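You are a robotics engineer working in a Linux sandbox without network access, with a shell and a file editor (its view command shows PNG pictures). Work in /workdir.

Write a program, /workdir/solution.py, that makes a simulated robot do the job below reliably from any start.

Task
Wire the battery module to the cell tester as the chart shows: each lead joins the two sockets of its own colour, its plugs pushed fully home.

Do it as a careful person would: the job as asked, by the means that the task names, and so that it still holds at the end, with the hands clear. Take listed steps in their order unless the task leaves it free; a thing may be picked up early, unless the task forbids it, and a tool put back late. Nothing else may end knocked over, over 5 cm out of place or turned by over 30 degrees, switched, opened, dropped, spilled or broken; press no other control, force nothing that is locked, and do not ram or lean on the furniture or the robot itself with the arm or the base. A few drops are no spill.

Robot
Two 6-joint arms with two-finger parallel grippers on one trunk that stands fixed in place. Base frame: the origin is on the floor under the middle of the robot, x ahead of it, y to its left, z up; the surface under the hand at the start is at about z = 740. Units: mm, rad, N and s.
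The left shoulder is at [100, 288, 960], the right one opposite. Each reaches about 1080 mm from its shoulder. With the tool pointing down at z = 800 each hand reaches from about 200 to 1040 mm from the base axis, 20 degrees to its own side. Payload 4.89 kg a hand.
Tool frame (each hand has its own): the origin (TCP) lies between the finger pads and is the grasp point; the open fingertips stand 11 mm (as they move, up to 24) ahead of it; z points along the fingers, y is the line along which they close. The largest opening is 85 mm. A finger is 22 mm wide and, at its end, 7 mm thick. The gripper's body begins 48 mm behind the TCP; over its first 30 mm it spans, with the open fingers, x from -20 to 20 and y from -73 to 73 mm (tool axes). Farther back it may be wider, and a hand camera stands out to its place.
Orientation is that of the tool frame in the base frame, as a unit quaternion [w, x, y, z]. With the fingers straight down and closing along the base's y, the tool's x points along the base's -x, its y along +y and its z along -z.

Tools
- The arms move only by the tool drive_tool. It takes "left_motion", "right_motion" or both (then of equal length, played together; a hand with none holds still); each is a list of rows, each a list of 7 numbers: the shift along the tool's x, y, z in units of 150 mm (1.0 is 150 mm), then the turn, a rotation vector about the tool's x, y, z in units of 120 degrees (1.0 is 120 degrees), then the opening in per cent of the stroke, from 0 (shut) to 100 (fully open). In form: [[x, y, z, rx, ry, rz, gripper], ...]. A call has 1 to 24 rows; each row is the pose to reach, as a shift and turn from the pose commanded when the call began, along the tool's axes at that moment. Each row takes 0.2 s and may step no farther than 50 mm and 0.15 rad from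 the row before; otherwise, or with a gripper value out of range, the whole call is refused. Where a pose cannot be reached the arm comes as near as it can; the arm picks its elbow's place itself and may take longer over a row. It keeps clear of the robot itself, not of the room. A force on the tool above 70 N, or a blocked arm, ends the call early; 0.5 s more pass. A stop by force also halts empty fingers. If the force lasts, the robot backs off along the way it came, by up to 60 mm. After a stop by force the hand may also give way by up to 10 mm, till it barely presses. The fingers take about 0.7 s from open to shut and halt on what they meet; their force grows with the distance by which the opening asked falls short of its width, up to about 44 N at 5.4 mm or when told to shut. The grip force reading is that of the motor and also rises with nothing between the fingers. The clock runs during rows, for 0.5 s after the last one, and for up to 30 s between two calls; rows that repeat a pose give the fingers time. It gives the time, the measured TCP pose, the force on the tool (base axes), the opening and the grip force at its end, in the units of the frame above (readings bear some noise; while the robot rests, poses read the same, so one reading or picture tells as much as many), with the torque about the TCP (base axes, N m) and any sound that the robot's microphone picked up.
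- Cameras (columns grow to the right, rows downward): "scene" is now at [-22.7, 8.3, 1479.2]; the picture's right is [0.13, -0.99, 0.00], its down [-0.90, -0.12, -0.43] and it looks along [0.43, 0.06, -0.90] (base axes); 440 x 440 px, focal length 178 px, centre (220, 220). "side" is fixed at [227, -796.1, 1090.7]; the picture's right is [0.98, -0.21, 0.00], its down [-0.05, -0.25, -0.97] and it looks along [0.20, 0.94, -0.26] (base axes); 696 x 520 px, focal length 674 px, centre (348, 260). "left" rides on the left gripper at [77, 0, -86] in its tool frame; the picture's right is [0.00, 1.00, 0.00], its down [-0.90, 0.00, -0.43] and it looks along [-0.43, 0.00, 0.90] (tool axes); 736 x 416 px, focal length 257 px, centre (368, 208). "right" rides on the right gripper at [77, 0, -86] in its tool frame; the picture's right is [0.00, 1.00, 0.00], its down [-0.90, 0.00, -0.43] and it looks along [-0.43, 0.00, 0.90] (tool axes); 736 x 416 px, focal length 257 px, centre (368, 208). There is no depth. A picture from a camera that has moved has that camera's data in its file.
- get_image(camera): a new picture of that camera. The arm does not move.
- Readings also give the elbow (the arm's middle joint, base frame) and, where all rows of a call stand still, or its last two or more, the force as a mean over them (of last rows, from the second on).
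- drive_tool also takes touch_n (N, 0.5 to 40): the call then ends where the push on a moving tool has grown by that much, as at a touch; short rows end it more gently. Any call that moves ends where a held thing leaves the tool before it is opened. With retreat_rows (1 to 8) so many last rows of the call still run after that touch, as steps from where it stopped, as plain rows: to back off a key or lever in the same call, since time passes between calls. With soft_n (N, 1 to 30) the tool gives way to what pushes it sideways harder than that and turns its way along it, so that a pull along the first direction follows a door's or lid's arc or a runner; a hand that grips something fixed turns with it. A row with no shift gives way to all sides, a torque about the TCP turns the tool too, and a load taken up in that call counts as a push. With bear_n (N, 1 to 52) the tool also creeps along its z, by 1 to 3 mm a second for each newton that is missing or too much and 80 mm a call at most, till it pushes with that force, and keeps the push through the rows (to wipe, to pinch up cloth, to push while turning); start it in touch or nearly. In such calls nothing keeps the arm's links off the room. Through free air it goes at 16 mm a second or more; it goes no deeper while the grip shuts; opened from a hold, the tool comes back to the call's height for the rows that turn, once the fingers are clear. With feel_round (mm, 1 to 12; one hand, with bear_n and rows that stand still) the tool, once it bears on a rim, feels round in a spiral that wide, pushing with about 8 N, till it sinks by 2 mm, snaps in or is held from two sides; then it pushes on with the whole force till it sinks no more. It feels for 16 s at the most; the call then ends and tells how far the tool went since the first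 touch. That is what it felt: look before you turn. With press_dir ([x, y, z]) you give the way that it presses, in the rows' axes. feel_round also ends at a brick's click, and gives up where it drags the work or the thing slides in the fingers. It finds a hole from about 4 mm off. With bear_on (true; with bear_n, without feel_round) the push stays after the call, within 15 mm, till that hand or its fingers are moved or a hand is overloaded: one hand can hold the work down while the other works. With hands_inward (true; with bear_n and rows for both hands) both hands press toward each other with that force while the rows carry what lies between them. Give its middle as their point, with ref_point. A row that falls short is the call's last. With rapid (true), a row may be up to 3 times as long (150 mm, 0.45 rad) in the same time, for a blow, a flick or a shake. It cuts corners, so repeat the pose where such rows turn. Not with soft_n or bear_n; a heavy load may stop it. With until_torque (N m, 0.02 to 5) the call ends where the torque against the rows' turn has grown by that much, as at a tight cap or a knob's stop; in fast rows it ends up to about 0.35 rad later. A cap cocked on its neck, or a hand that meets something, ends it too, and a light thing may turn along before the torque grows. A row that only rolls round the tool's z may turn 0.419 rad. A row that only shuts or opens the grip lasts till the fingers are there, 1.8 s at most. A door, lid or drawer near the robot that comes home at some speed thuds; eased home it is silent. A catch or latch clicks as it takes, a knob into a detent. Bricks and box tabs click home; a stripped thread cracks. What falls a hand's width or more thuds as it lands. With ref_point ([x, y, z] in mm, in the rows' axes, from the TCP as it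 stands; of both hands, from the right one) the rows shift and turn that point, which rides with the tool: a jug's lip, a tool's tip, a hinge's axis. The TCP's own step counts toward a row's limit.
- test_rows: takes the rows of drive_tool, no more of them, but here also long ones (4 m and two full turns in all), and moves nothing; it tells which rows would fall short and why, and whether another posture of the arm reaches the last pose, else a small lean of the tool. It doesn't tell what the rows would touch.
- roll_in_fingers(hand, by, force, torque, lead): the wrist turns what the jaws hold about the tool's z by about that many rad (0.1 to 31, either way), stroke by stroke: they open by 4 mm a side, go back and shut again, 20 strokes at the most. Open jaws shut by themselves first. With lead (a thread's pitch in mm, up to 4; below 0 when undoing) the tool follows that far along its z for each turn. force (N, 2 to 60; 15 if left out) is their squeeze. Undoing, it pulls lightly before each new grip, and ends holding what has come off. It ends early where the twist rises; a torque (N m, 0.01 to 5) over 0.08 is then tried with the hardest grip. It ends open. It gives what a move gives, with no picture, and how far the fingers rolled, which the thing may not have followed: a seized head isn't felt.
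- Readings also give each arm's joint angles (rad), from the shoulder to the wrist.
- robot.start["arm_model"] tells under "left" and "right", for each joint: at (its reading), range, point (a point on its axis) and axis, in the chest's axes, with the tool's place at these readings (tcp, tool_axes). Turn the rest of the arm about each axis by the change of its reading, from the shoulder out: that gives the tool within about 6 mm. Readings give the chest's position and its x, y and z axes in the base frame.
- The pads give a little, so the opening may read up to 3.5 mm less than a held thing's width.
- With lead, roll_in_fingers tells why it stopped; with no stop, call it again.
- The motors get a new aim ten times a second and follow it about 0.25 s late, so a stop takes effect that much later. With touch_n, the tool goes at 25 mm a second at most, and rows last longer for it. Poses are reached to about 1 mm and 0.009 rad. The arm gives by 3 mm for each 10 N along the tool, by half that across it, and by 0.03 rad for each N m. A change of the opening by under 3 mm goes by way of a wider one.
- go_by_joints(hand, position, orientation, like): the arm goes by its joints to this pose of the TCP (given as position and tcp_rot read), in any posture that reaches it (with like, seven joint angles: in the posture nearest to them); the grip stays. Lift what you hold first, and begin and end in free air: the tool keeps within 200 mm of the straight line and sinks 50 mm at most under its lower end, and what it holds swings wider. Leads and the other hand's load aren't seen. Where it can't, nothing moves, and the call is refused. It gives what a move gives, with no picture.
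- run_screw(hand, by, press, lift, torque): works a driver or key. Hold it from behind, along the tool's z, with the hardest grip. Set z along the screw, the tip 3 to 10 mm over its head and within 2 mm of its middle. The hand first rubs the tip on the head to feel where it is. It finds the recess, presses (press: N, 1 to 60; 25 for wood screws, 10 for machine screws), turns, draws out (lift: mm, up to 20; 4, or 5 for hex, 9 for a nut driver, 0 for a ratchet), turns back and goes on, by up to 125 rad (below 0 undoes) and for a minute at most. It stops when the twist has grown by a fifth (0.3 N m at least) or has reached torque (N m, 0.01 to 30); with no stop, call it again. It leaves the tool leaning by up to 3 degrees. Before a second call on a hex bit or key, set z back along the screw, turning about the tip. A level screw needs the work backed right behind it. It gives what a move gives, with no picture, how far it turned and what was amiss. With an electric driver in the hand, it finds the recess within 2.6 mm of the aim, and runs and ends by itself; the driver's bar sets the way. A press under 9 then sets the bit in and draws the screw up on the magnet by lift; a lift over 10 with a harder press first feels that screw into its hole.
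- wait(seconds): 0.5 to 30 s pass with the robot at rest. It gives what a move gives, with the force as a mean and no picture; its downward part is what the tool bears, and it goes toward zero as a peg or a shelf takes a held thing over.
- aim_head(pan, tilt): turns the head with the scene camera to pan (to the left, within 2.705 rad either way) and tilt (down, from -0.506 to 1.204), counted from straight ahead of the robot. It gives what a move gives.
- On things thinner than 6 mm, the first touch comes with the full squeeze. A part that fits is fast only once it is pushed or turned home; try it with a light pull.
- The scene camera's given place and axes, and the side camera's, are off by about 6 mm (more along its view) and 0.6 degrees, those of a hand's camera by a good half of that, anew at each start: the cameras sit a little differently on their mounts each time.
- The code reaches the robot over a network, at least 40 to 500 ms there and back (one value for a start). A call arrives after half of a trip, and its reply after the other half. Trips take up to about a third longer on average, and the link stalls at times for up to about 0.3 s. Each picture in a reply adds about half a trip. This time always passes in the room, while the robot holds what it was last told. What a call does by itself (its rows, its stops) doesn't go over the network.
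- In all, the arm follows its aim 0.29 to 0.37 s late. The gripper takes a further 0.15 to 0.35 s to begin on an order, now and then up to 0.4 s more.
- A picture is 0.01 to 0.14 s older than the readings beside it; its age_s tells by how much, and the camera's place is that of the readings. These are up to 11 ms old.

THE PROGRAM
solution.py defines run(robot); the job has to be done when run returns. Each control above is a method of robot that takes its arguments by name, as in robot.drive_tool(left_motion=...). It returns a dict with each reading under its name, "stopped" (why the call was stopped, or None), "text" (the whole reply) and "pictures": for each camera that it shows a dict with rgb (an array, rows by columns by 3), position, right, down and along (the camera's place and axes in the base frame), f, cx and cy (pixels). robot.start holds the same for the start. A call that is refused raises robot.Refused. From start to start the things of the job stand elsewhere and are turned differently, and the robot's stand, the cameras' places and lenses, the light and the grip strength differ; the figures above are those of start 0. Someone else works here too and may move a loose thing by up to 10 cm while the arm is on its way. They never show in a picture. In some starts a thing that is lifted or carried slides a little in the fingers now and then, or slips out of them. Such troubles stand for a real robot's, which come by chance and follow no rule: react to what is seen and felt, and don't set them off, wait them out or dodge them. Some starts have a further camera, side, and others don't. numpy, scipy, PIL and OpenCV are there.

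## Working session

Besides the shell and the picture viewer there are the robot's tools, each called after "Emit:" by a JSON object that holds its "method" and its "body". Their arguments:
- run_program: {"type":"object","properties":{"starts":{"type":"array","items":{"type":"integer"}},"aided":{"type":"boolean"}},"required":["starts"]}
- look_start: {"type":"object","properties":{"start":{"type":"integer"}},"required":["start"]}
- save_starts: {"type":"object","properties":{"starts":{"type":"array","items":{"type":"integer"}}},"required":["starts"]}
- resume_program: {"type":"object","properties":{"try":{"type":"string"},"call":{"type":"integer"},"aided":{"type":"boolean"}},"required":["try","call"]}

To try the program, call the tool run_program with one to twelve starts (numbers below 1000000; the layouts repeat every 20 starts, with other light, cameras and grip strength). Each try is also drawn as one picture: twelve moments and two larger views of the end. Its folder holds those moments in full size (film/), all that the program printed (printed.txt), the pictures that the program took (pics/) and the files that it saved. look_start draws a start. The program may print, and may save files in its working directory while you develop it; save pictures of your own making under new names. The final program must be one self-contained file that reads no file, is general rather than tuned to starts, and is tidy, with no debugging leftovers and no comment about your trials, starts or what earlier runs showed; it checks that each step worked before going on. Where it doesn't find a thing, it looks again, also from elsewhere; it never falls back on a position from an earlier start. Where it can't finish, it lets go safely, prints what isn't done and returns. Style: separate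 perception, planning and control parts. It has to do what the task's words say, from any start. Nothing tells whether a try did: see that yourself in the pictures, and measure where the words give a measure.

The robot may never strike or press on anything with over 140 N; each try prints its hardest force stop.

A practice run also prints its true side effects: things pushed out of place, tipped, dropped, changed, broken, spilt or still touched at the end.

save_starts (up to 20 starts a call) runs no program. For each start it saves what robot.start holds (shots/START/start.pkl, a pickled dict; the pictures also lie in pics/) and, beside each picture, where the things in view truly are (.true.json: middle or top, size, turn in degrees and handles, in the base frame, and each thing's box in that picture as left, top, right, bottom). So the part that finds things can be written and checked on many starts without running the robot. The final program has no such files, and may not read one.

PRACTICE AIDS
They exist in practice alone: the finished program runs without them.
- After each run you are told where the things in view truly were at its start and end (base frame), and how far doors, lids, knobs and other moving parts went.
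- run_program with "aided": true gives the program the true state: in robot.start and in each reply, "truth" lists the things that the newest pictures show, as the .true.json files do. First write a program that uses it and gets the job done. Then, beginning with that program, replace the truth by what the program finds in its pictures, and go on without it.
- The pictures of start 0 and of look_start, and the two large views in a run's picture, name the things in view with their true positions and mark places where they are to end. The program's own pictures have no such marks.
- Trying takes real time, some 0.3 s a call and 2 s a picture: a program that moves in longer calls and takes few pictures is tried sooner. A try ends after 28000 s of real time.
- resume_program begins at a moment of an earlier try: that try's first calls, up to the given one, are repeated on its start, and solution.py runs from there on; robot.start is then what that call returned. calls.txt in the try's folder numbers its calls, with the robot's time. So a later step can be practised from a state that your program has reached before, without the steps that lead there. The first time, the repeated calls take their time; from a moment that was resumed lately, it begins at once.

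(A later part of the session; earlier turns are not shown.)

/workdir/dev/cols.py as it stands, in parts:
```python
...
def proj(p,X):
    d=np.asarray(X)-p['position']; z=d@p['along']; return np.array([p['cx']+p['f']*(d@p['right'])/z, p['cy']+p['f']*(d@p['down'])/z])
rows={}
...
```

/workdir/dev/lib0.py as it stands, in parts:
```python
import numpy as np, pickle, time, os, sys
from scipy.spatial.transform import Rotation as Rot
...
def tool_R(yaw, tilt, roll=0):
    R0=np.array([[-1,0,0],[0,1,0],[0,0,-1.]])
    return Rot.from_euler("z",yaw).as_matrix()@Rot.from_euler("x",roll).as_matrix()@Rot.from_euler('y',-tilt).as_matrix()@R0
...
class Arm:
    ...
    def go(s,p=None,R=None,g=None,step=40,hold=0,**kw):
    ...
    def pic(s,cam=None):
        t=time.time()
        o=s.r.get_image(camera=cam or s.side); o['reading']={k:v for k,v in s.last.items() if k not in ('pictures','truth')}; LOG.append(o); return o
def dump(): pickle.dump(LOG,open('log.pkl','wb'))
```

View /workdir/dev/a.png

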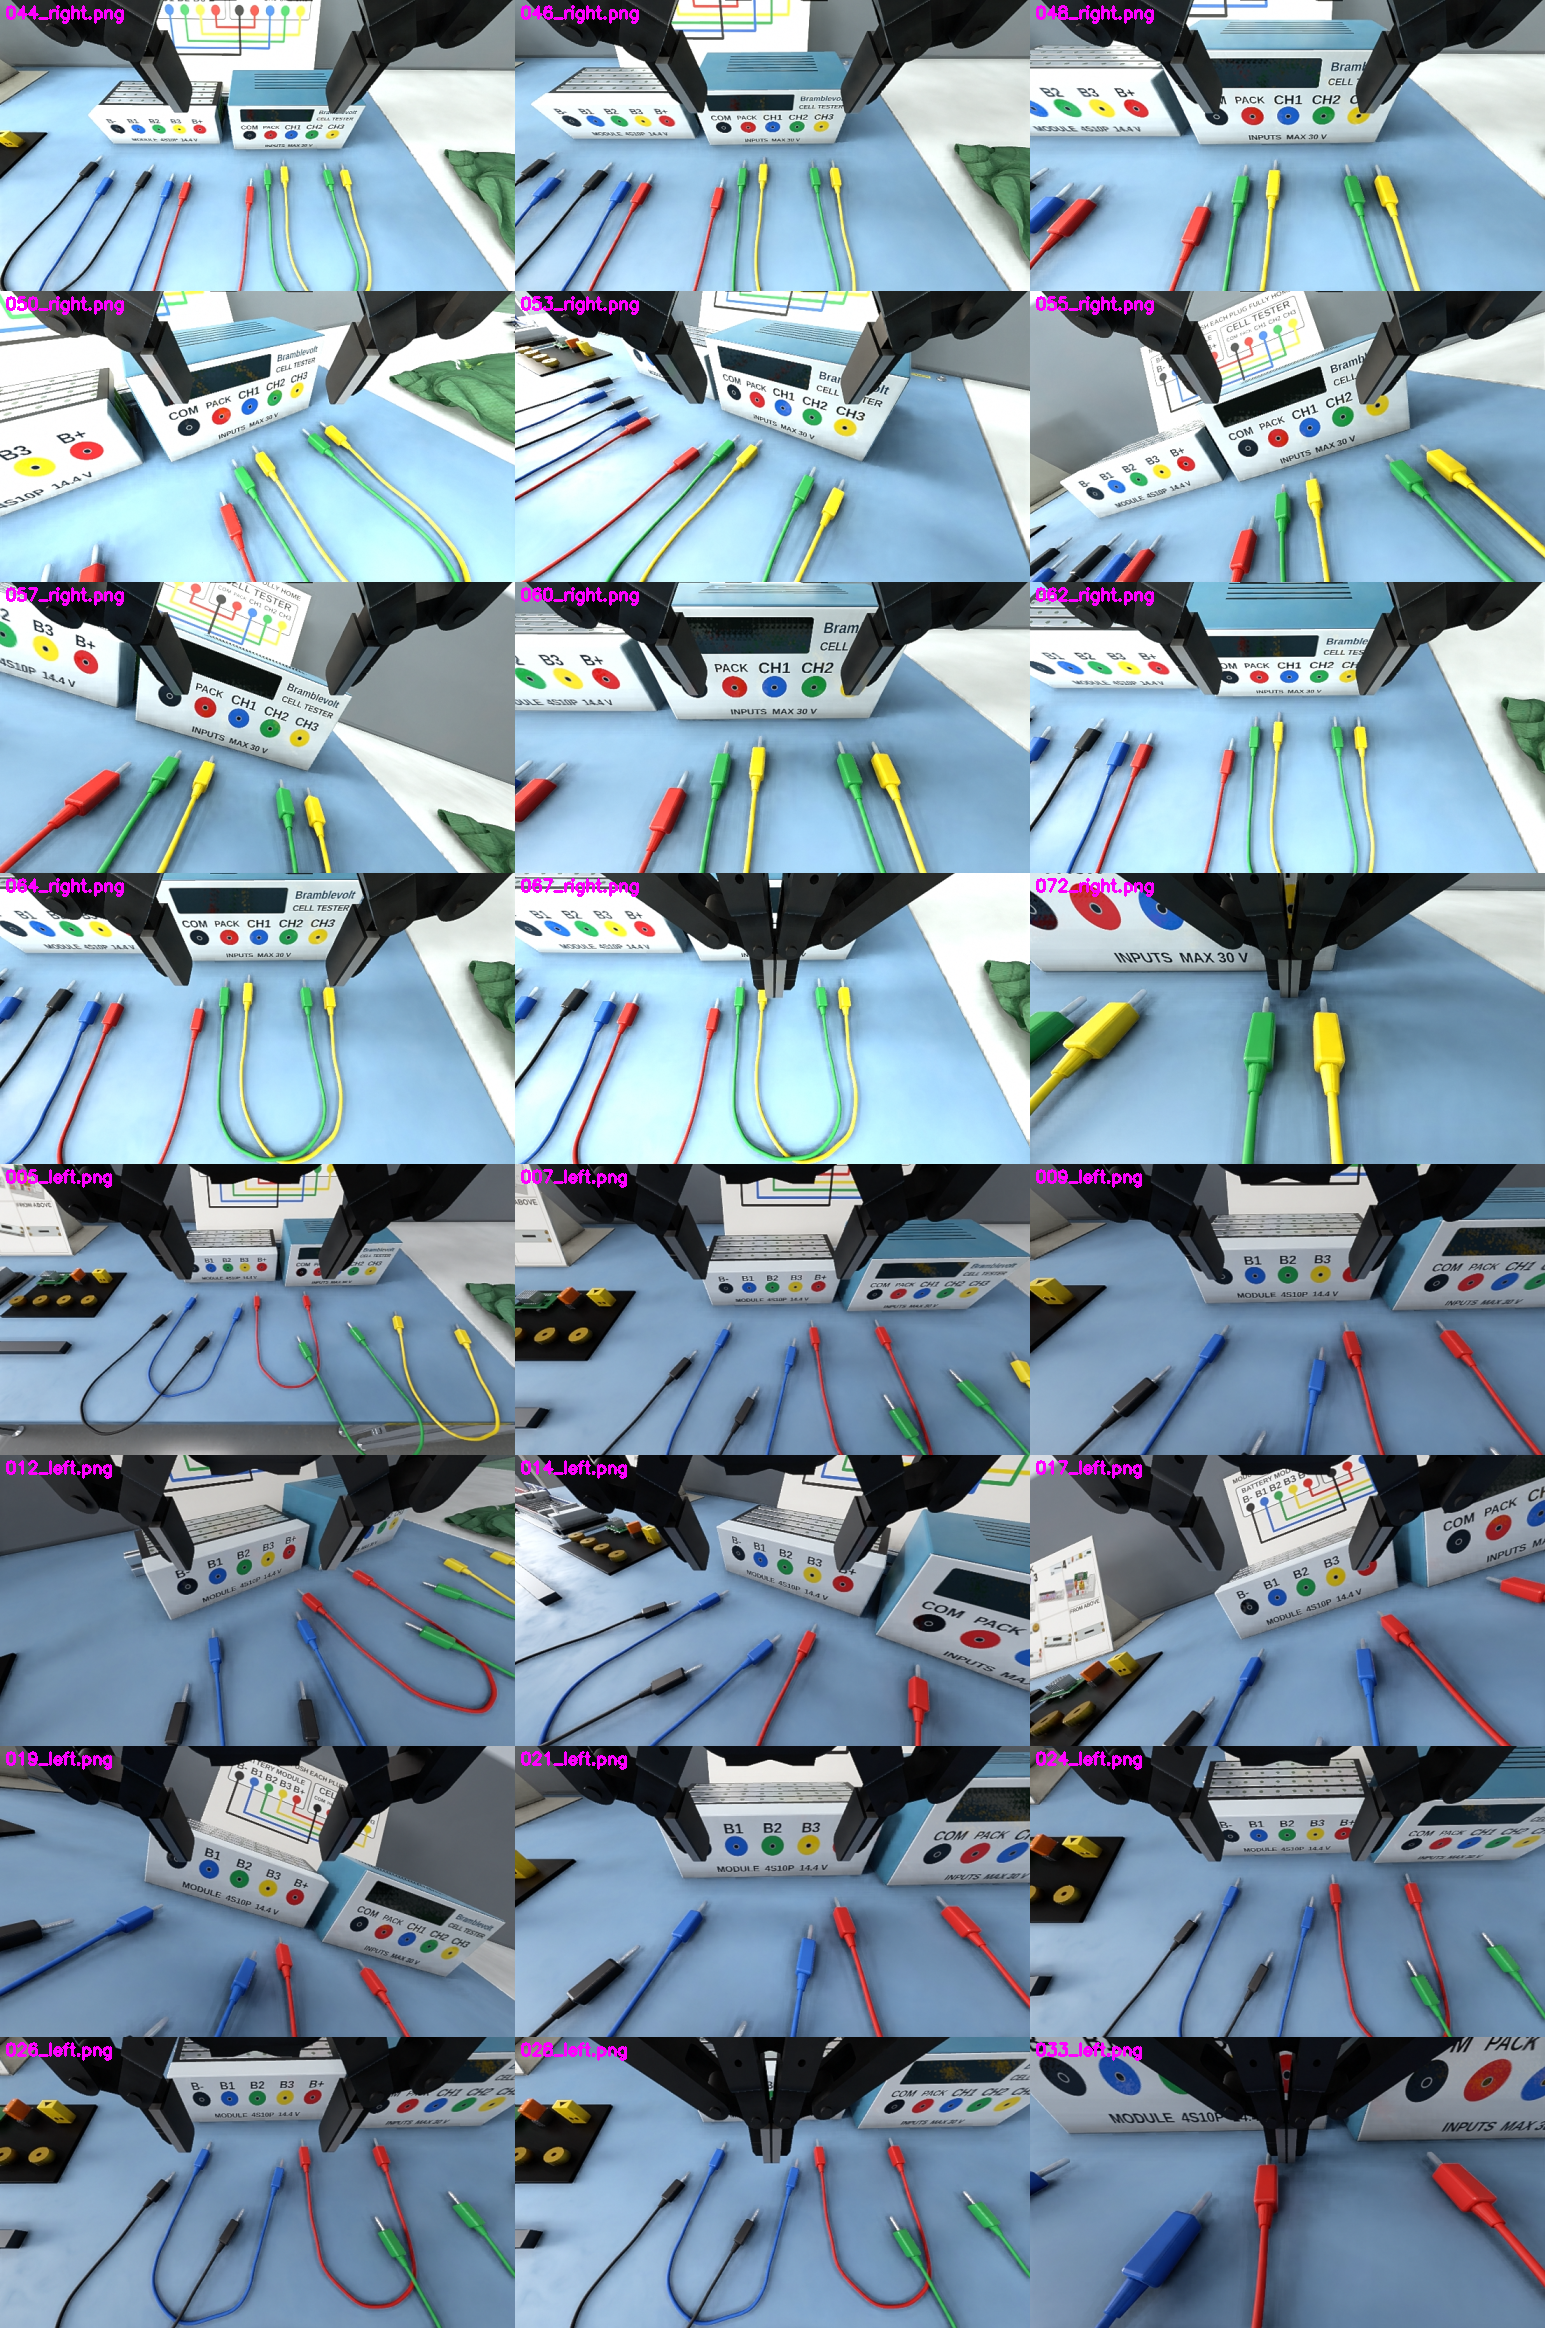

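```bash
mkdir -p /workdir/src; cd /workdir; cat > src/p1.py <<'E'
"""Wire the battery module to the cell tester with five banana-plug leads."""
import itertools
from dataclasses import dataclass

import cv2
import numpy as np
from scipy.ndimage import map_coordinates
from scipy.optimize import least_squares
from scipy.spatial.transform import Rotation

COLOURS = ("black", "blue", "green", "yellow", "red")
UP = np.array([0.0, 0.0, 1.0])
BENCH_Z = 740.0
SOCKET_HEIGHT = 44.0
SOCKET_PITCH = 40.0
DISC_RADIUS = 12.5


def unit(v):
    return np.asarray(v, float) / np.linalg.norm(v)


def heading(yaw):
    return np.array([np.cos(yaw), np.sin(yaw), 0.0])


def leftward(yaw):
    return np.array([-np.sin(yaw), np.cos(yaw), 0.0])


def wrap(angle):
    return (angle + np.pi) % (2 * np.pi) - np.pi


def ramp(x, zero, one):
    return np.clip((x - zero) / (one - zero), 0.0, 1.0)


class View:
    def __init__(self, picture, mount=None):
        self.rgb = np.asarray(picture["rgb"])
        self.f = float(picture["f"])
        self.middle = np.array([picture["cx"], picture["cy"]]) - 0.5
        self.given_position = np.array(picture["position"], float)
        axes = np.array([picture[k] for k in ("right", "down", "along")], float).T
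        self.given_axes = Rotation.from_matrix(axes).as_matrix()
        self.set_mount(np.zeros(6) if mount is None else mount)
        self._maps = None

    def set_mount(self, mount):
        self.position = self.given_position + self.given_axes @ mount[:3]
        self.axes = self.given_axes @ Rotation.from_rotvec(mount[3:6]).as_matrix()

    def depth(self, points):
        return (np.asarray(points) - self.position) @ self.axes[:, 2]

    def project(self, points):
        local = (np.asarray(points) - self.position) @ self.axes
        return self.middle + self.f * local[..., :2] / np.maximum(local[..., 2:], 1.0)

    def rays(self, pixels):
        flat = (np.asarray(pixels, float) - self.middle) / self.f
        return np.concatenate([flat, np.ones_like(flat[..., :1])], -1) @ self.axes.T

    def on_plane(self, pixels, point, normal):
        rays = self.rays(pixels)
        reach = (np.asarray(point) - self.position) @ normal / (rays @ normal)
        return self.position + rays * reach[..., None]

    def inside(self, pixels, margin=1.0):
        height, width = self.rgb.shape[:2]
        return ((pixels[..., 0] > margin) & (pixels[..., 0] < width - 1 - margin)
                & (pixels[..., 1] > margin) & (pixels[..., 1] < height - 1 - margin))

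    @property
    def maps(self):
        if self._maps is None:
            self._maps = colour_maps(self.rgb)
        return self._maps


def sample(image, pixels):
    where = [pixels[..., 1], pixels[..., 0]]
    if image.ndim == 2:
        return map_coordinates(image, where, order=1, mode="nearest")
    return np.stack([sample(image[..., k], pixels) for k in range(image.shape[2])], -1)


def colour_maps(rgb):
    smooth = cv2.GaussianBlur(rgb.astype(np.float32), (0, 0), 0.7)
    hue, saturation, value = cv2.split(cv2.cvtColor(smooth / 255, cv2.COLOR_RGB2HSV))
    mat = (abs(hue - 210) < 25) & (saturation > 0.12) & (saturation < 0.6) & (value > 0.25)
    bench = np.median(smooth[mat], 0) if mat.sum() > 500 else np.array([100.0, 130.0, 160.0])
    r, g, b = cv2.split((smooth + 4) / (bench + 4).astype(np.float32))

    def hued(middle, width, pale):
        off = abs((hue - middle + 180) % 360 - 180)
        return (ramp(off, width + 8, width - 8) * ramp(saturation, pale - 0.1, pale + 0.1)
                * ramp(value, 0.06, 0.14))

    maps = {"red": hued(355, 25, 0.36), "yellow": hued(54, 22, 0.33), "green": hued(140, 32, 0.3)}
    maps["blue"] = hued(221, 18, 0.4) * ramp(g / b, 0.9, 0.78) * ramp(b, 0.3, 0.45)
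    chroma = (smooth.max(2) - smooth.min(2)) / max(bench[2] - bench[0], 30.0)
    maps["black"] = ramp(b, 0.7, 0.45) * ramp(chroma, 0.65, 0.35)
    maps["smooth"] = smooth
    maps["bench"] = bench
    return maps


@dataclass
class Panel:
    centre: np.ndarray
    yaw: float
    order: tuple

    def socket(self, colour):
        return self.centre + (2 - self.order.index(colour)) * SOCKET_PITCH * leftward(self.yaw)

    def ring(self, colour, radii, count):
        angles = np.arange(count) * 2 * np.pi / count
        spokes = np.outer(np.cos(angles), leftward(self.yaw)) + np.outer(np.sin(angles), UP)
        return self.socket(colour) + spokes[:, None] * np.asarray(radii)[None, :, None], angles


def disc_candidates(view, level):
    found = []
    for colour in COLOURS[1:]:
        mask = (view.maps[colour] > 0.5).astype(np.uint8)
        for contour in cv2.findContours(mask, cv2.RETR_EXTERNAL, cv2.CHAIN_APPROX_NONE)[0]:
            if len(contour) < 12:
                continue
            pixel = np.array(cv2.minAreaRect(contour)[0])
            if view.rays(pixel)[2] > -0.1:
                continue
            point = view.on_plane(pixel, level * UP, UP)
            flat = view.on_plane(contour[:, 0], point, np.array([1.0, 0.0, 0.0]))[:, 1:]
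            (_, _), sides, _ = cv2.minAreaRect(flat.astype(np.float32))
            if 16 < min(sides) and max(sides) < 36:
                found.append((colour, point))
    return found


def read_row(view, centre, yaw):
    row = Panel(centre, yaw, COLOURS)
    match = np.zeros((5, 5))
    for slot, name in enumerate(COLOURS):
        pixels = view.project(row.ring(name, [6, 8, 16.5], 16)[0])
        if not view.inside(pixels).all():
            return 0.0, None
        light = sample(view.maps["smooth"], pixels).min(-1)
        on_white = np.mean(light[:, 2] > max(np.median(light[:, :2]) + 20, 0.5 * view.maps["bench"][0]))
        for k, colour in enumerate(COLOURS):
            match[slot, k] = sample(view.maps[colour], pixels[:, :2]).mean() * ramp(on_white, 0.2, 0.6)
    order = max(itertools.permutations(range(5)), key=lambda p: match[range(5), p].sum())
    return match[range(5), order].sum(), tuple(COLOURS[k] for k in order)


def find_panels(view, level):
    rows = []
    for (colour_a, a), (colour_b, b) in itertools.permutations(disc_candidates(view, level), 2):
        span = a - b
        steps = round(np.linalg.norm(span) / SOCKET_PITCH)
        yaw = np.arctan2(-span[0], span[1])
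        if (colour_a == colour_b or not 1 <= steps <= 4 or abs(yaw) > 0.7
                or abs(np.linalg.norm(span) / steps - SOCKET_PITCH) > 4):
            continue
        for slot in range(5 - steps):
            centre = (a + b) / 2 + (slot + steps / 2 - 2) * SOCKET_PITCH * leftward(yaw)
            score, order = read_row(view, centre, yaw)
            if score > 3.9:
                rows.append((score, Panel(centre, yaw, order)))
    panels = []
    for _, panel in sorted(rows, key=lambda row: -row[0]):
        if all(np.linalg.norm(panel.centre - other.centre) > 180 for other in panels):
            panels.append(panel)
    return panels


def locate_disc(view, panel, colour, search=3.0, least=0.55):
    """Pixel of a socket's middle, from the rim of its disc; None if too little rim shows."""
    radii = np.arange(DISC_RADIUS - search - 1.5, DISC_RADIUS + search + 1.5, 0.1)
    points, angles = panel.ring(colour, radii, 72)
    pixels = view.project(points)
    seen = view.inside(pixels).all(1)
    colours = sample(view.maps["smooth"], pixels)
    inner = sample(view.maps[colour], pixels[:, 0]) > 0.4
    if (seen & inner).mean() < least:
        return None
    disc = np.median(colours[seen & inner, 0], 0)
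    ends = colours[seen, -1]
    face = np.median(ends[ends.min(1) >= np.median(ends.min(1))], 0)
    if face.min() < disc.min() + 15:
        return None
    share = (colours - disc) @ (face - disc) / np.sum((face - disc) ** 2)
    first = np.argmax(share > 0.5, 1)
    spoke = np.arange(len(angles))
    beyond = np.minimum(first + 12, len(radii) - 1)
    good = seen & inner & (first > 0) & (share[spoke, beyond] > 0.7)
    if good.mean() < least:
        return None
    low, high = share[spoke, first - 1][good], share[spoke, first][good]
    rim = radii[first[good]] - 0.1 * (high - 0.5) / (high - low)
    flat = np.c_[np.cos(angles[good]), np.sin(angles[good])] * rim[:, None]
    fit = least_squares(lambda c: np.r_[np.hypot(*(flat - c[:2]).T) - c[2], c[2] - DISC_RADIUS],
                        [0, 0, DISC_RADIUS], loss="cauchy", f_scale=0.25)
    if np.sum(abs(fit.fun) < 0.45) < least * len(angles) or abs(fit.x[2] - DISC_RADIUS) > 1.2:
        return None
    return view.project(panel.socket(colour) + fit.x[0] * leftward(panel.yaw) + fit.x[1] * UP)
E
cat > dev/ba1.py <<'E'
import sys,pickle,time; sys.path.insert(0,'src')
from p1 import *
np.set_printoptions(precision=4,suppress=True,linewidth=200)
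for st in (3,16):
  L=pickle.load(open(f'runs/003_start{st}/log.pkl','rb'))
  for side in ('left','right'):
    V=[View(o['pictures'][side]) for o in L if side in o['pictures']][:11]
    t=time.time(); ps=find_panels(V[0],784); print(st,side,time.time()-t,ps)
    pan=max(ps,key=lambda p:p.centre[1]*(1 if side=='left' else -1))
    x=np.r_[pan.centre,pan.yaw,np.zeros(6),0,40]
    def setx(x):
        pan.centre=x[:3];pan.yaw=x[3]
        import p1; p1.SOCKET_PITCH=x[11]
        for v in V: v.set_mount(x[4:10]); v.f=257*(1+x[10])
    for it in range(5):
        setx(x); O=[(v,c,locate_disc(v,pan,c,5 if it<2 else 2,.7)) for v in V for c in COLOURS]; O=[o for o in O if o[2] is not None]
        def res(x):
            setx(x); return np.r_[np.concatenate([v.project(pan.socket(c))-uv for v,c,uv in O]),x[4:7]/5*.2,x[7:10]/.01*.2,x[10]/(1e-6 if it<4 else 1),(x[11]-40)/(1e-3 if it<4 else 10)]
        f=least_squares(res,x,loss='soft_l1',f_scale=.3,x_scale='jac'); x=f.x
        if it>2: print('  ',len(O),x,np.std(f.fun))
E
python3 dev/ba1.py
```

```text
3 left 0.15858197212219238 [Panel(centre=array([ 544.0532, -123.4986,  784.    ]), yaw=np.float64(0.021546995604028056), order=('black', 'red', 'blue', 'green', 'yellow')), Panel(centre=array([557.553 , 135.0026, 784.    ]), yaw=np.float64(-0.0022354040796556695), order=('black', 'blue', 'green', 'yellow', 'red'))]
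   43 [558.958  132.2201 784.0158  -0.0024   1.0088  -0.042    0.6121  -0.0027  -0.0086   0.0035   0.      40.    ] 0.23603844472030122
   43 [558.8514 132.21   784.2344  -0.0022   0.7989   0.1011  -0.071   -0.003   -0.0078   0.0034   0.0044  39.8872] 0.23136560261649647
3 right 0.1546940803527832 [Panel(centre=array([ 545.6345, -128.056 ,  784.    ]), yaw=np.float64(0.011158952236507426), order=('black', 'red', 'blue', 'green', 'yellow')), Panel(centre=array([562.5421, 139.6797, 784.    ]), yaw=np.float64(-0.006353238582634289), order=('black', 'blue', 'green', 'yellow', 'red'))]
   46 [ 543.8578 -125.9867  785.1754    0.0162    2.4552    0.8612    8.1558    0.0026   -0.0052   -0.003    -0.       40.    ] 0.28588753474045536
   46 [ 544.2122 -126.0427  784.2131    0.0174    1.9749    0.0234    8.978     0.0023   -0.0034   -0.0038   -0.0083   40.394 ] 0.24654141618734784
16 left 0.14928364753723145 [Panel(centre=array([652.1507, 128.8562, 784.    ]), yaw=np.float64(0.03132110828935374), order=('black', 'blue', 'green', 'yellow', 'red'))]
   43 [652.7362 128.6765 784.0781   0.024   -1.0561   0.0346  -0.0527  -0.0007   0.0028   0.0048  -0.      40.    ] 0.0745557547435772
   43 [652.7167 128.6772 784.0983   0.024   -0.9992   0.2269   0.7881   0.0001   0.0026   0.0049  -0.0037  39.9996] 0.07259852018282288
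16 right 0.10669374465942383 [Panel(centre=array([ 639.7202, -125.9106,  784.    ]), yaw=np.float64(0.03114282424720298), order=('black', 'red', 'blue', 'green', 'yellow'))]
   45 [ 639.0826 -121.6914  784.5241    0.0268    2.8377    1.6919    7.478     0.0008   -0.0003   -0.0004   -0.       40.    ] 0.11083881014839797
   45 [ 639.0529 -121.6875  784.5928    0.0268    2.8375    1.7757    7.7154    0.0009   -0.0003   -0.0004   -0.0006   39.9682] 0.11008110247839033
```

```bash
cd /workdir; cat > dev/ba2.py <<'E'
import sys,pickle,time; sys.path.insert(0,'src')
from p1 import *
import p1
np.set_printoptions(precision=4,suppress=True,linewidth=200)
for st in (3,16):
  L=pickle.load(open(f'runs/003_start{st}/log.pkl','rb'))
  for side in ('left','right'):
    OO=[o for o in L if side in o['pictures']][:10]
    V=[View(o['pictures'][side]) for o in OO]
    ps=find_panels(V[0],784)
    pan=max(ps,key=lambda p:p.centre[1]*(1 if side=='left' else -1))
    x=np.r_[pan.centre,pan.yaw,np.zeros(6),0,0,0,0]
    def setx(x):
        pan.centre=x[:3];pan.yaw=x[3]
        for v in V: v.set_mount(x[4:10]); v.f=257*(1+x[10])
    def pr(v,X,x):
        n=(v.project(X)-v.middle)/v.f; return v.middle+x[12:14]+v.f*n*(1+x[11]*(n@n))
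    for it in range(5):
        setx(x); O=[(v,c,locate_disc(v,pan,c,5 if it<2 else 2,.7)) for v in V for c in COLOURS]; O=[o for o in O if o[2] is not None]
        def res(x):
            setx(x); return np.r_[np.concatenate([pr(v,pan.socket(c),x)-uv for v,c,uv in O]),x[4:7]/5*.2,x[7:10]/.01*.2,x[10:12]/(1e-6 if it<4 else 1),x[12:]/(1e-4 if it<4 else 10)]
        f=least_squares(res,x,loss='soft_l1',f_scale=.3,x_scale='jac'); x=f.x
        if it>2: print(st,side,len(O),x,np.std(f.fun))
        if it==3:
          r=f.fun[:2*len(O)].reshape(-1,2)
          for v,o in zip(V,OO):
            m=[k for k in range(len(O)) if O[k][0] is v]
            rd=o['reading']; q=rd[side+'_tcp_rot']; R=Rotation.from_quat(q[1:]+q[:1]).as_matrix()
            if st==3: print('   ',len(m),r[m].mean(0).round(2),r[m].std(0).round(2),o['pictures'][side]['age_s'],(R.T@(v.given_position-rd[side+'_position'])).round(2), Rotation.from_matrix(R.T@v.given_axes).as_euler('zyx',degrees=True).round(2))
E
python3 dev/ba2.py
```

```text
3 left 43 [558.958  132.2201 784.0158  -0.0024   1.0088  -0.042    0.6121  -0.0027  -0.0086   0.0035   0.       0.       0.      -0.    ] 0.23356683106279247
    5 [-0.11  0.13] [0.03 0.02] 0.107 [ 76.7    0.23 -85.57] [ 89.99 -25.4   -0.01]
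    5 [-0.09 -0.2 ] [0.03 0.01] 0.127 [ 76.31   0.08 -85.47] [ 90.04 -25.38  -0.04]
    3 [-0.66  0.17] [0.11 0.01] 0.113 [ 76.12   0.64 -84.92] [ 90.13 -25.46   0.05]
    5 [0.08 0.11] [0.05 0.02] 0.11 [ 76.66   0.38 -85.47] [ 89.98 -25.43  -0.01]
    5 [ 0.19 -0.21] [0.02 0.02] 0.099 [ 76.41  -0.53 -85.67] [ 90.01 -25.45   0.02]
    4 [ 0.03 -0.26] [0.04 0.02] 0.12 [ 76.59  -0.19 -85.36] [ 90.06 -25.46   0.06]
    4 [-0.08  0.19] [0.08 0.05] 0.108 [ 76.85   0.36 -85.35] [ 89.96 -25.45  -0.01]
    3 [-0.03 -0.11] [0.03 0.05] 0.128 [ 76.47   0.02 -85.37] [ 90.1  -25.4    0.02]
    4 [0.04 0.71] [0.09 0.1 ] 0.124 [ 76.1    0.32 -85.4 ] [ 90.04 -25.44   0.04]
    5 [ 0.16 -0.13] [0.04 0.12] 0.11 [ 76.1    0.12 -85.9 ] [ 90.04 -25.46   0.02]
3 left 43 [558.9485 132.2664 783.9715  -0.0034   1.0246  -0.2763  -0.345   -0.0067  -0.0033   0.0033   0.0036   0.01     1.3915   0.8484] 0.2268179241325018
3 right 46 [ 543.8578 -125.9867  785.1754    0.0162    2.4552    0.8612    8.1558    0.0026   -0.0052   -0.003    -0.       -0.        0.        0.    ] 0.28307297560822026
    5 [-0.29 -0.06] [0.05 0.09] 0.099 [ 77.49  -0.4  -85.79] [ 90.03 -25.58  -0.12]
    5 [ 0.19 -0.23] [0.1  0.01] 0.118 [ 77.51  -0.   -86.11] [ 89.95 -25.54   0.04]
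    5 [-0.04  0.  ] [0.02 0.03] 0.105 [ 77.1    0.02 -86.02] [ 90.07 -25.45   0.09]
    5 [ 0.07 -0.02] [0.07 0.08] 0.092 [ 77.4   -0.36 -85.96] [ 90.02 -25.45   0.01]
    5 [ 0.45 -0.58] [0.11 0.05] 0.124 [ 76.91   0.04 -85.95] [ 90.15 -25.43   0.12]
    4 [-0.18 -0.08] [0.23 0.04] 0.121 [ 77.55   0.02 -86.33] [ 89.98 -25.58   0.07]
    4 [-0.62  0.44] [0.19 0.09] 0.109 [ 77.32   0.62 -86.47] [ 90.08 -25.41   0.06]
    3 [ 0.03 -0.14] [0.03 0.  ] 0.106 [ 77.08  -0.34 -85.8 ] [ 90.04 -25.48  -0.03]
    5 [0.18 0.29] [0.03 0.05] 0.092 [ 77.19   0.1  -85.76] [ 90.03 -25.38   0.02]
    5 [-0.12  0.33] [0.12 0.06] 0.111 [ 77.29   0.3  -85.87] [ 90.03 -25.4    0.03]
3 right 46 [ 543.8837 -125.9541  785.1608    0.0173    2.3834    1.3007   10.2231   -0.003    -0.0015   -0.0043   -0.0065   -0.0078    0.9404    1.9057] 0.2610544555662172
16 left 43 [652.7362 128.6765 784.0781   0.024   -1.0561   0.0346  -0.0527  -0.0007   0.0028   0.0048  -0.       0.      -0.      -0.    ] 0.07377520106838903
16 left 43 [652.7112 128.658  784.1007   0.0245  -1.0431   0.1614   0.663    0.0007   0.0009   0.0049  -0.0036   0.0017  -0.4899  -0.2159] 0.06902990715851795
16 right 45 [ 639.0826 -121.6914  784.5241    0.0268    2.8377    1.6919    7.478     0.0008   -0.0003   -0.0004   -0.        0.        0.       -0.    ] 0.10972665572403598
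16 right 45 [ 639.0603 -121.6869  784.5444    0.0263    2.8157    1.6712    7.6225    0.0036   -0.0002   -0.0001   -0.0022    0.0058   -0.0101   -0.743 ] 0.101031839369082
```

```bash
cd /workdir; cat > dev/pl0.py <<'E'
import sys,pickle,time; sys.path.insert(0,'src')
from p1 import *
L=pickle.load(open(f'runs/003_start3/log.pkl','rb'))
m=np.array([2.4552,0.8612,8.1558,0.0026,-0.0052,-0.003])
V=[View(o['pictures']['right'],m) for o in L if 'right' in o['pictures']]
out=[]
for k,z in ((11,752),(11,746),(9,752),(9,746)):
    v=V[k]; ys,xs=np.meshgrid(np.arange(-180,-240,-.125),np.arange(520,430,-.125))
    X=np.stack([xs,ys,0*xs+z],-1); uv=v.project(X).astype(np.float32)
    im=cv2.remap(v.rgb,uv[...,0],uv[...,1],cv2.INTER_CUBIC)
    for x in range(440,520,10): cv2.line(im,(0,(520-x)*8),(480,(520-x)*8),(255,0,255),1); cv2.putText(im,str(x),(215,(520-x)*8),0,.5,(255,0,255))
    for y in range(0,60,10): cv2.line(im,(y*8,0),(y*8,720),(255,0,255),1)
    out.append(im)
cv2.imwrite('dev/a.png',np.hstack(out)[...,::-1])
E
python3 dev/pl0.py
```

```text
(no output)
```

View /workdir/dev/a.png

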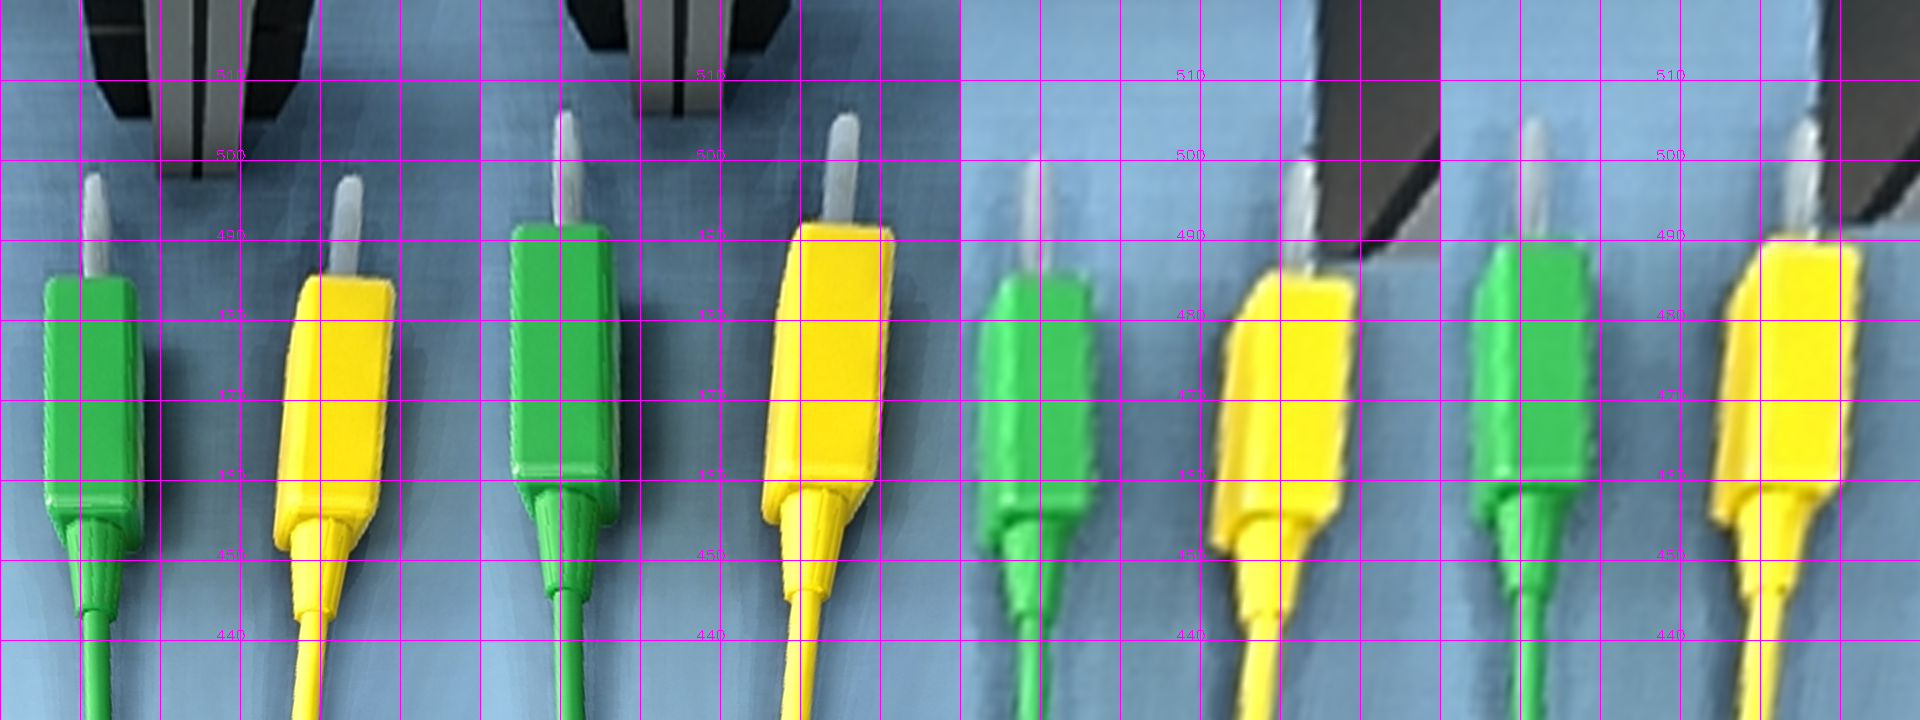

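```bash
cd /workdir; sed -i 's/^import numpy as np, pickle, time, os, sys/import numpy as np, pickle, time, os, sys\n_f=open("out.txt","w")\ndef print(*a): _f.write(" ".join(map(str,a))+"\\n"); _f.flush()/; s/s.p=m; s.R=mR; print(o\[.text.\])/s.p=m; s.R=mR; print("   ",[l for l in o["text"].splitlines() if not l.startswith(("left_","right_","chest","head","time_s","left j","right j"))])/' dev/lib0.py
cat src/p1.py dev/lib0.py > solution.py; cat >> solution.py <<'E'
def run(robot):
    d=np.radians
    L=Arm(robot,'left'); R=Arm(robot,'right')
    L.go([450,450,1050],tool_R(0,0))
    A=R; th=d(15)
    A.go([470,1,850],tool_R(0,th),g=35)
    for dy in (0,0,.3,.3,.3,.3,.3,.3,-.3,-.3,-.3,-.3,-.3,-.3,-.3,-.3,-.3):
        A.go(A.p+[0,dy,0])
    for dz in (.3,.3,.3,.3,.3,.3,-.3,-.3,-.3,-.3,-.3,-.3,-.3,-.3):
        A.go(A.p+[0,0,dz])
    def fine(p,n=3):
        for k in range(n):
            e=p-np.array(A.last['right_position'])
            if np.abs(e).max()<.3: break
            A.go(A.p+e)
    z=np.array([np.sin(th),0,-np.cos(th)])
    body=np.array([470.5,1,746])
    tcp=np.array([body[0]-1,body[1],741+11*np.sin(th)])-23.8*z
    A.go(tcp+[0,0,25]); fine(tcp+[0,0,25]); A.pic()
    A.go(A.p-[0,0,25],step=8); A.pic()
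    A.go(g=0,hold=3); A.pic()
    off=body-np.array(A.last['right_position']); off[1]=0; print('off',off)
    A.go(A.p+[0,0,39],step=15); A.pic()
    S=np.array([558,-28,784.5])
    for dy,dz in ((0,0),(1,0),(2,0),(3,0),(0,1.5),(0,-1.5)):
        print('try',dy,dz)
        pre=S+[-34-6,dy,dz]-off
        A.go(pre,step=15); fine(pre); A.pic()
        for k in range(14):
            o=A.go(A.p+[2.5,0,0])
            if abs(o['right_force'][0])>20: break
        A.pic()
        A.go(A.p-[35,0,0],step=5)
    dump()
E
```

```text
(no output)
```

Emit:
{"method": "run_program", "body": {"starts": [0]}}

```text
start 0: the program ran to its end; ended at 135 s after 153 calls; force stops 0; side effects: rig red lead b is still touched; picture: runs/004_start0/film.png
truly, at the start (base frame, mm): black test lead middle [333.0, 257.0, 743.0]; black plug middle [449.0, 312.0, 746.0], turned -89.0 degrees; black plug middle [451.0, 200.0, 746.0], turned -92.0 degrees; blue test lead middle [344.0, 196.0, 742.0]; blue plug middle [462.0, 253.0, 746.0], turned -90.0 degrees; blue plug middle [462.0, 141.0, 746.0], turned -90.0 degrees; red test lead middle [358.0, 57.0, 742.0]; red plug middle [475.0, 113.0, 746.0], turned -90.0 degrees; red plug middle [475.0, 1.0, 746.0], turned -90.0 degrees; green test lead middle [308.0, 9.0, 743.0]; green plug middle [433.0, 46.0, 746.0], turned -99.0 degrees; green plug middle [415.0, -65.0, 746.0], turned -99.0 degrees; yellow test lead middle [403.0, -271.0, 742.0]; yellow plug middle [504.0, -188.0, 746.0], turned -76.0 degrees; yellow plug middle [531.0, -297.0, 746.0], turned -76.0 degrees; cell tester middle [618.0, -68.0, 797.0], turned -90.0 degrees
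truly, at the end (base frame, mm): black test lead middle [333.0, 257.0, 743.0]; black plug middle [449.0, 312.0, 746.0], turned -89.0 degrees; black plug middle [451.0, 200.0, 746.0], turned -92.0 degrees; blue test lead middle [344.0, 196.0, 742.0]; blue plug middle [462.0, 253.0, 746.0], turned -90.0 degrees; blue plug middle [462.0, 141.0, 746.0], turned -90.0 degrees; red test lead middle [386.0, 24.0, 752.0]; red plug middle [477.0, 114.0, 746.0], turned -83.0 degrees; red plug middle [521.0, -28.0, 784.0], turned -90.0 degrees; green test lead middle [308.0, 8.0, 743.0]; green plug middle [433.0, 45.0, 746.0], turned -98.0 degrees; green plug middle [415.0, -65.0, 746.0], turned -99.0 degrees; yellow test lead middle [403.0, -271.0, 742.0]; yellow plug middle [504.0, -188.0, 746.0], turned -76.0 degrees; yellow plug middle [531.0, -297.0, 746.0], turned -76.0 degrees; cell tester middle [618.0, -68.0, 797.0], turned -90.0 degrees
```

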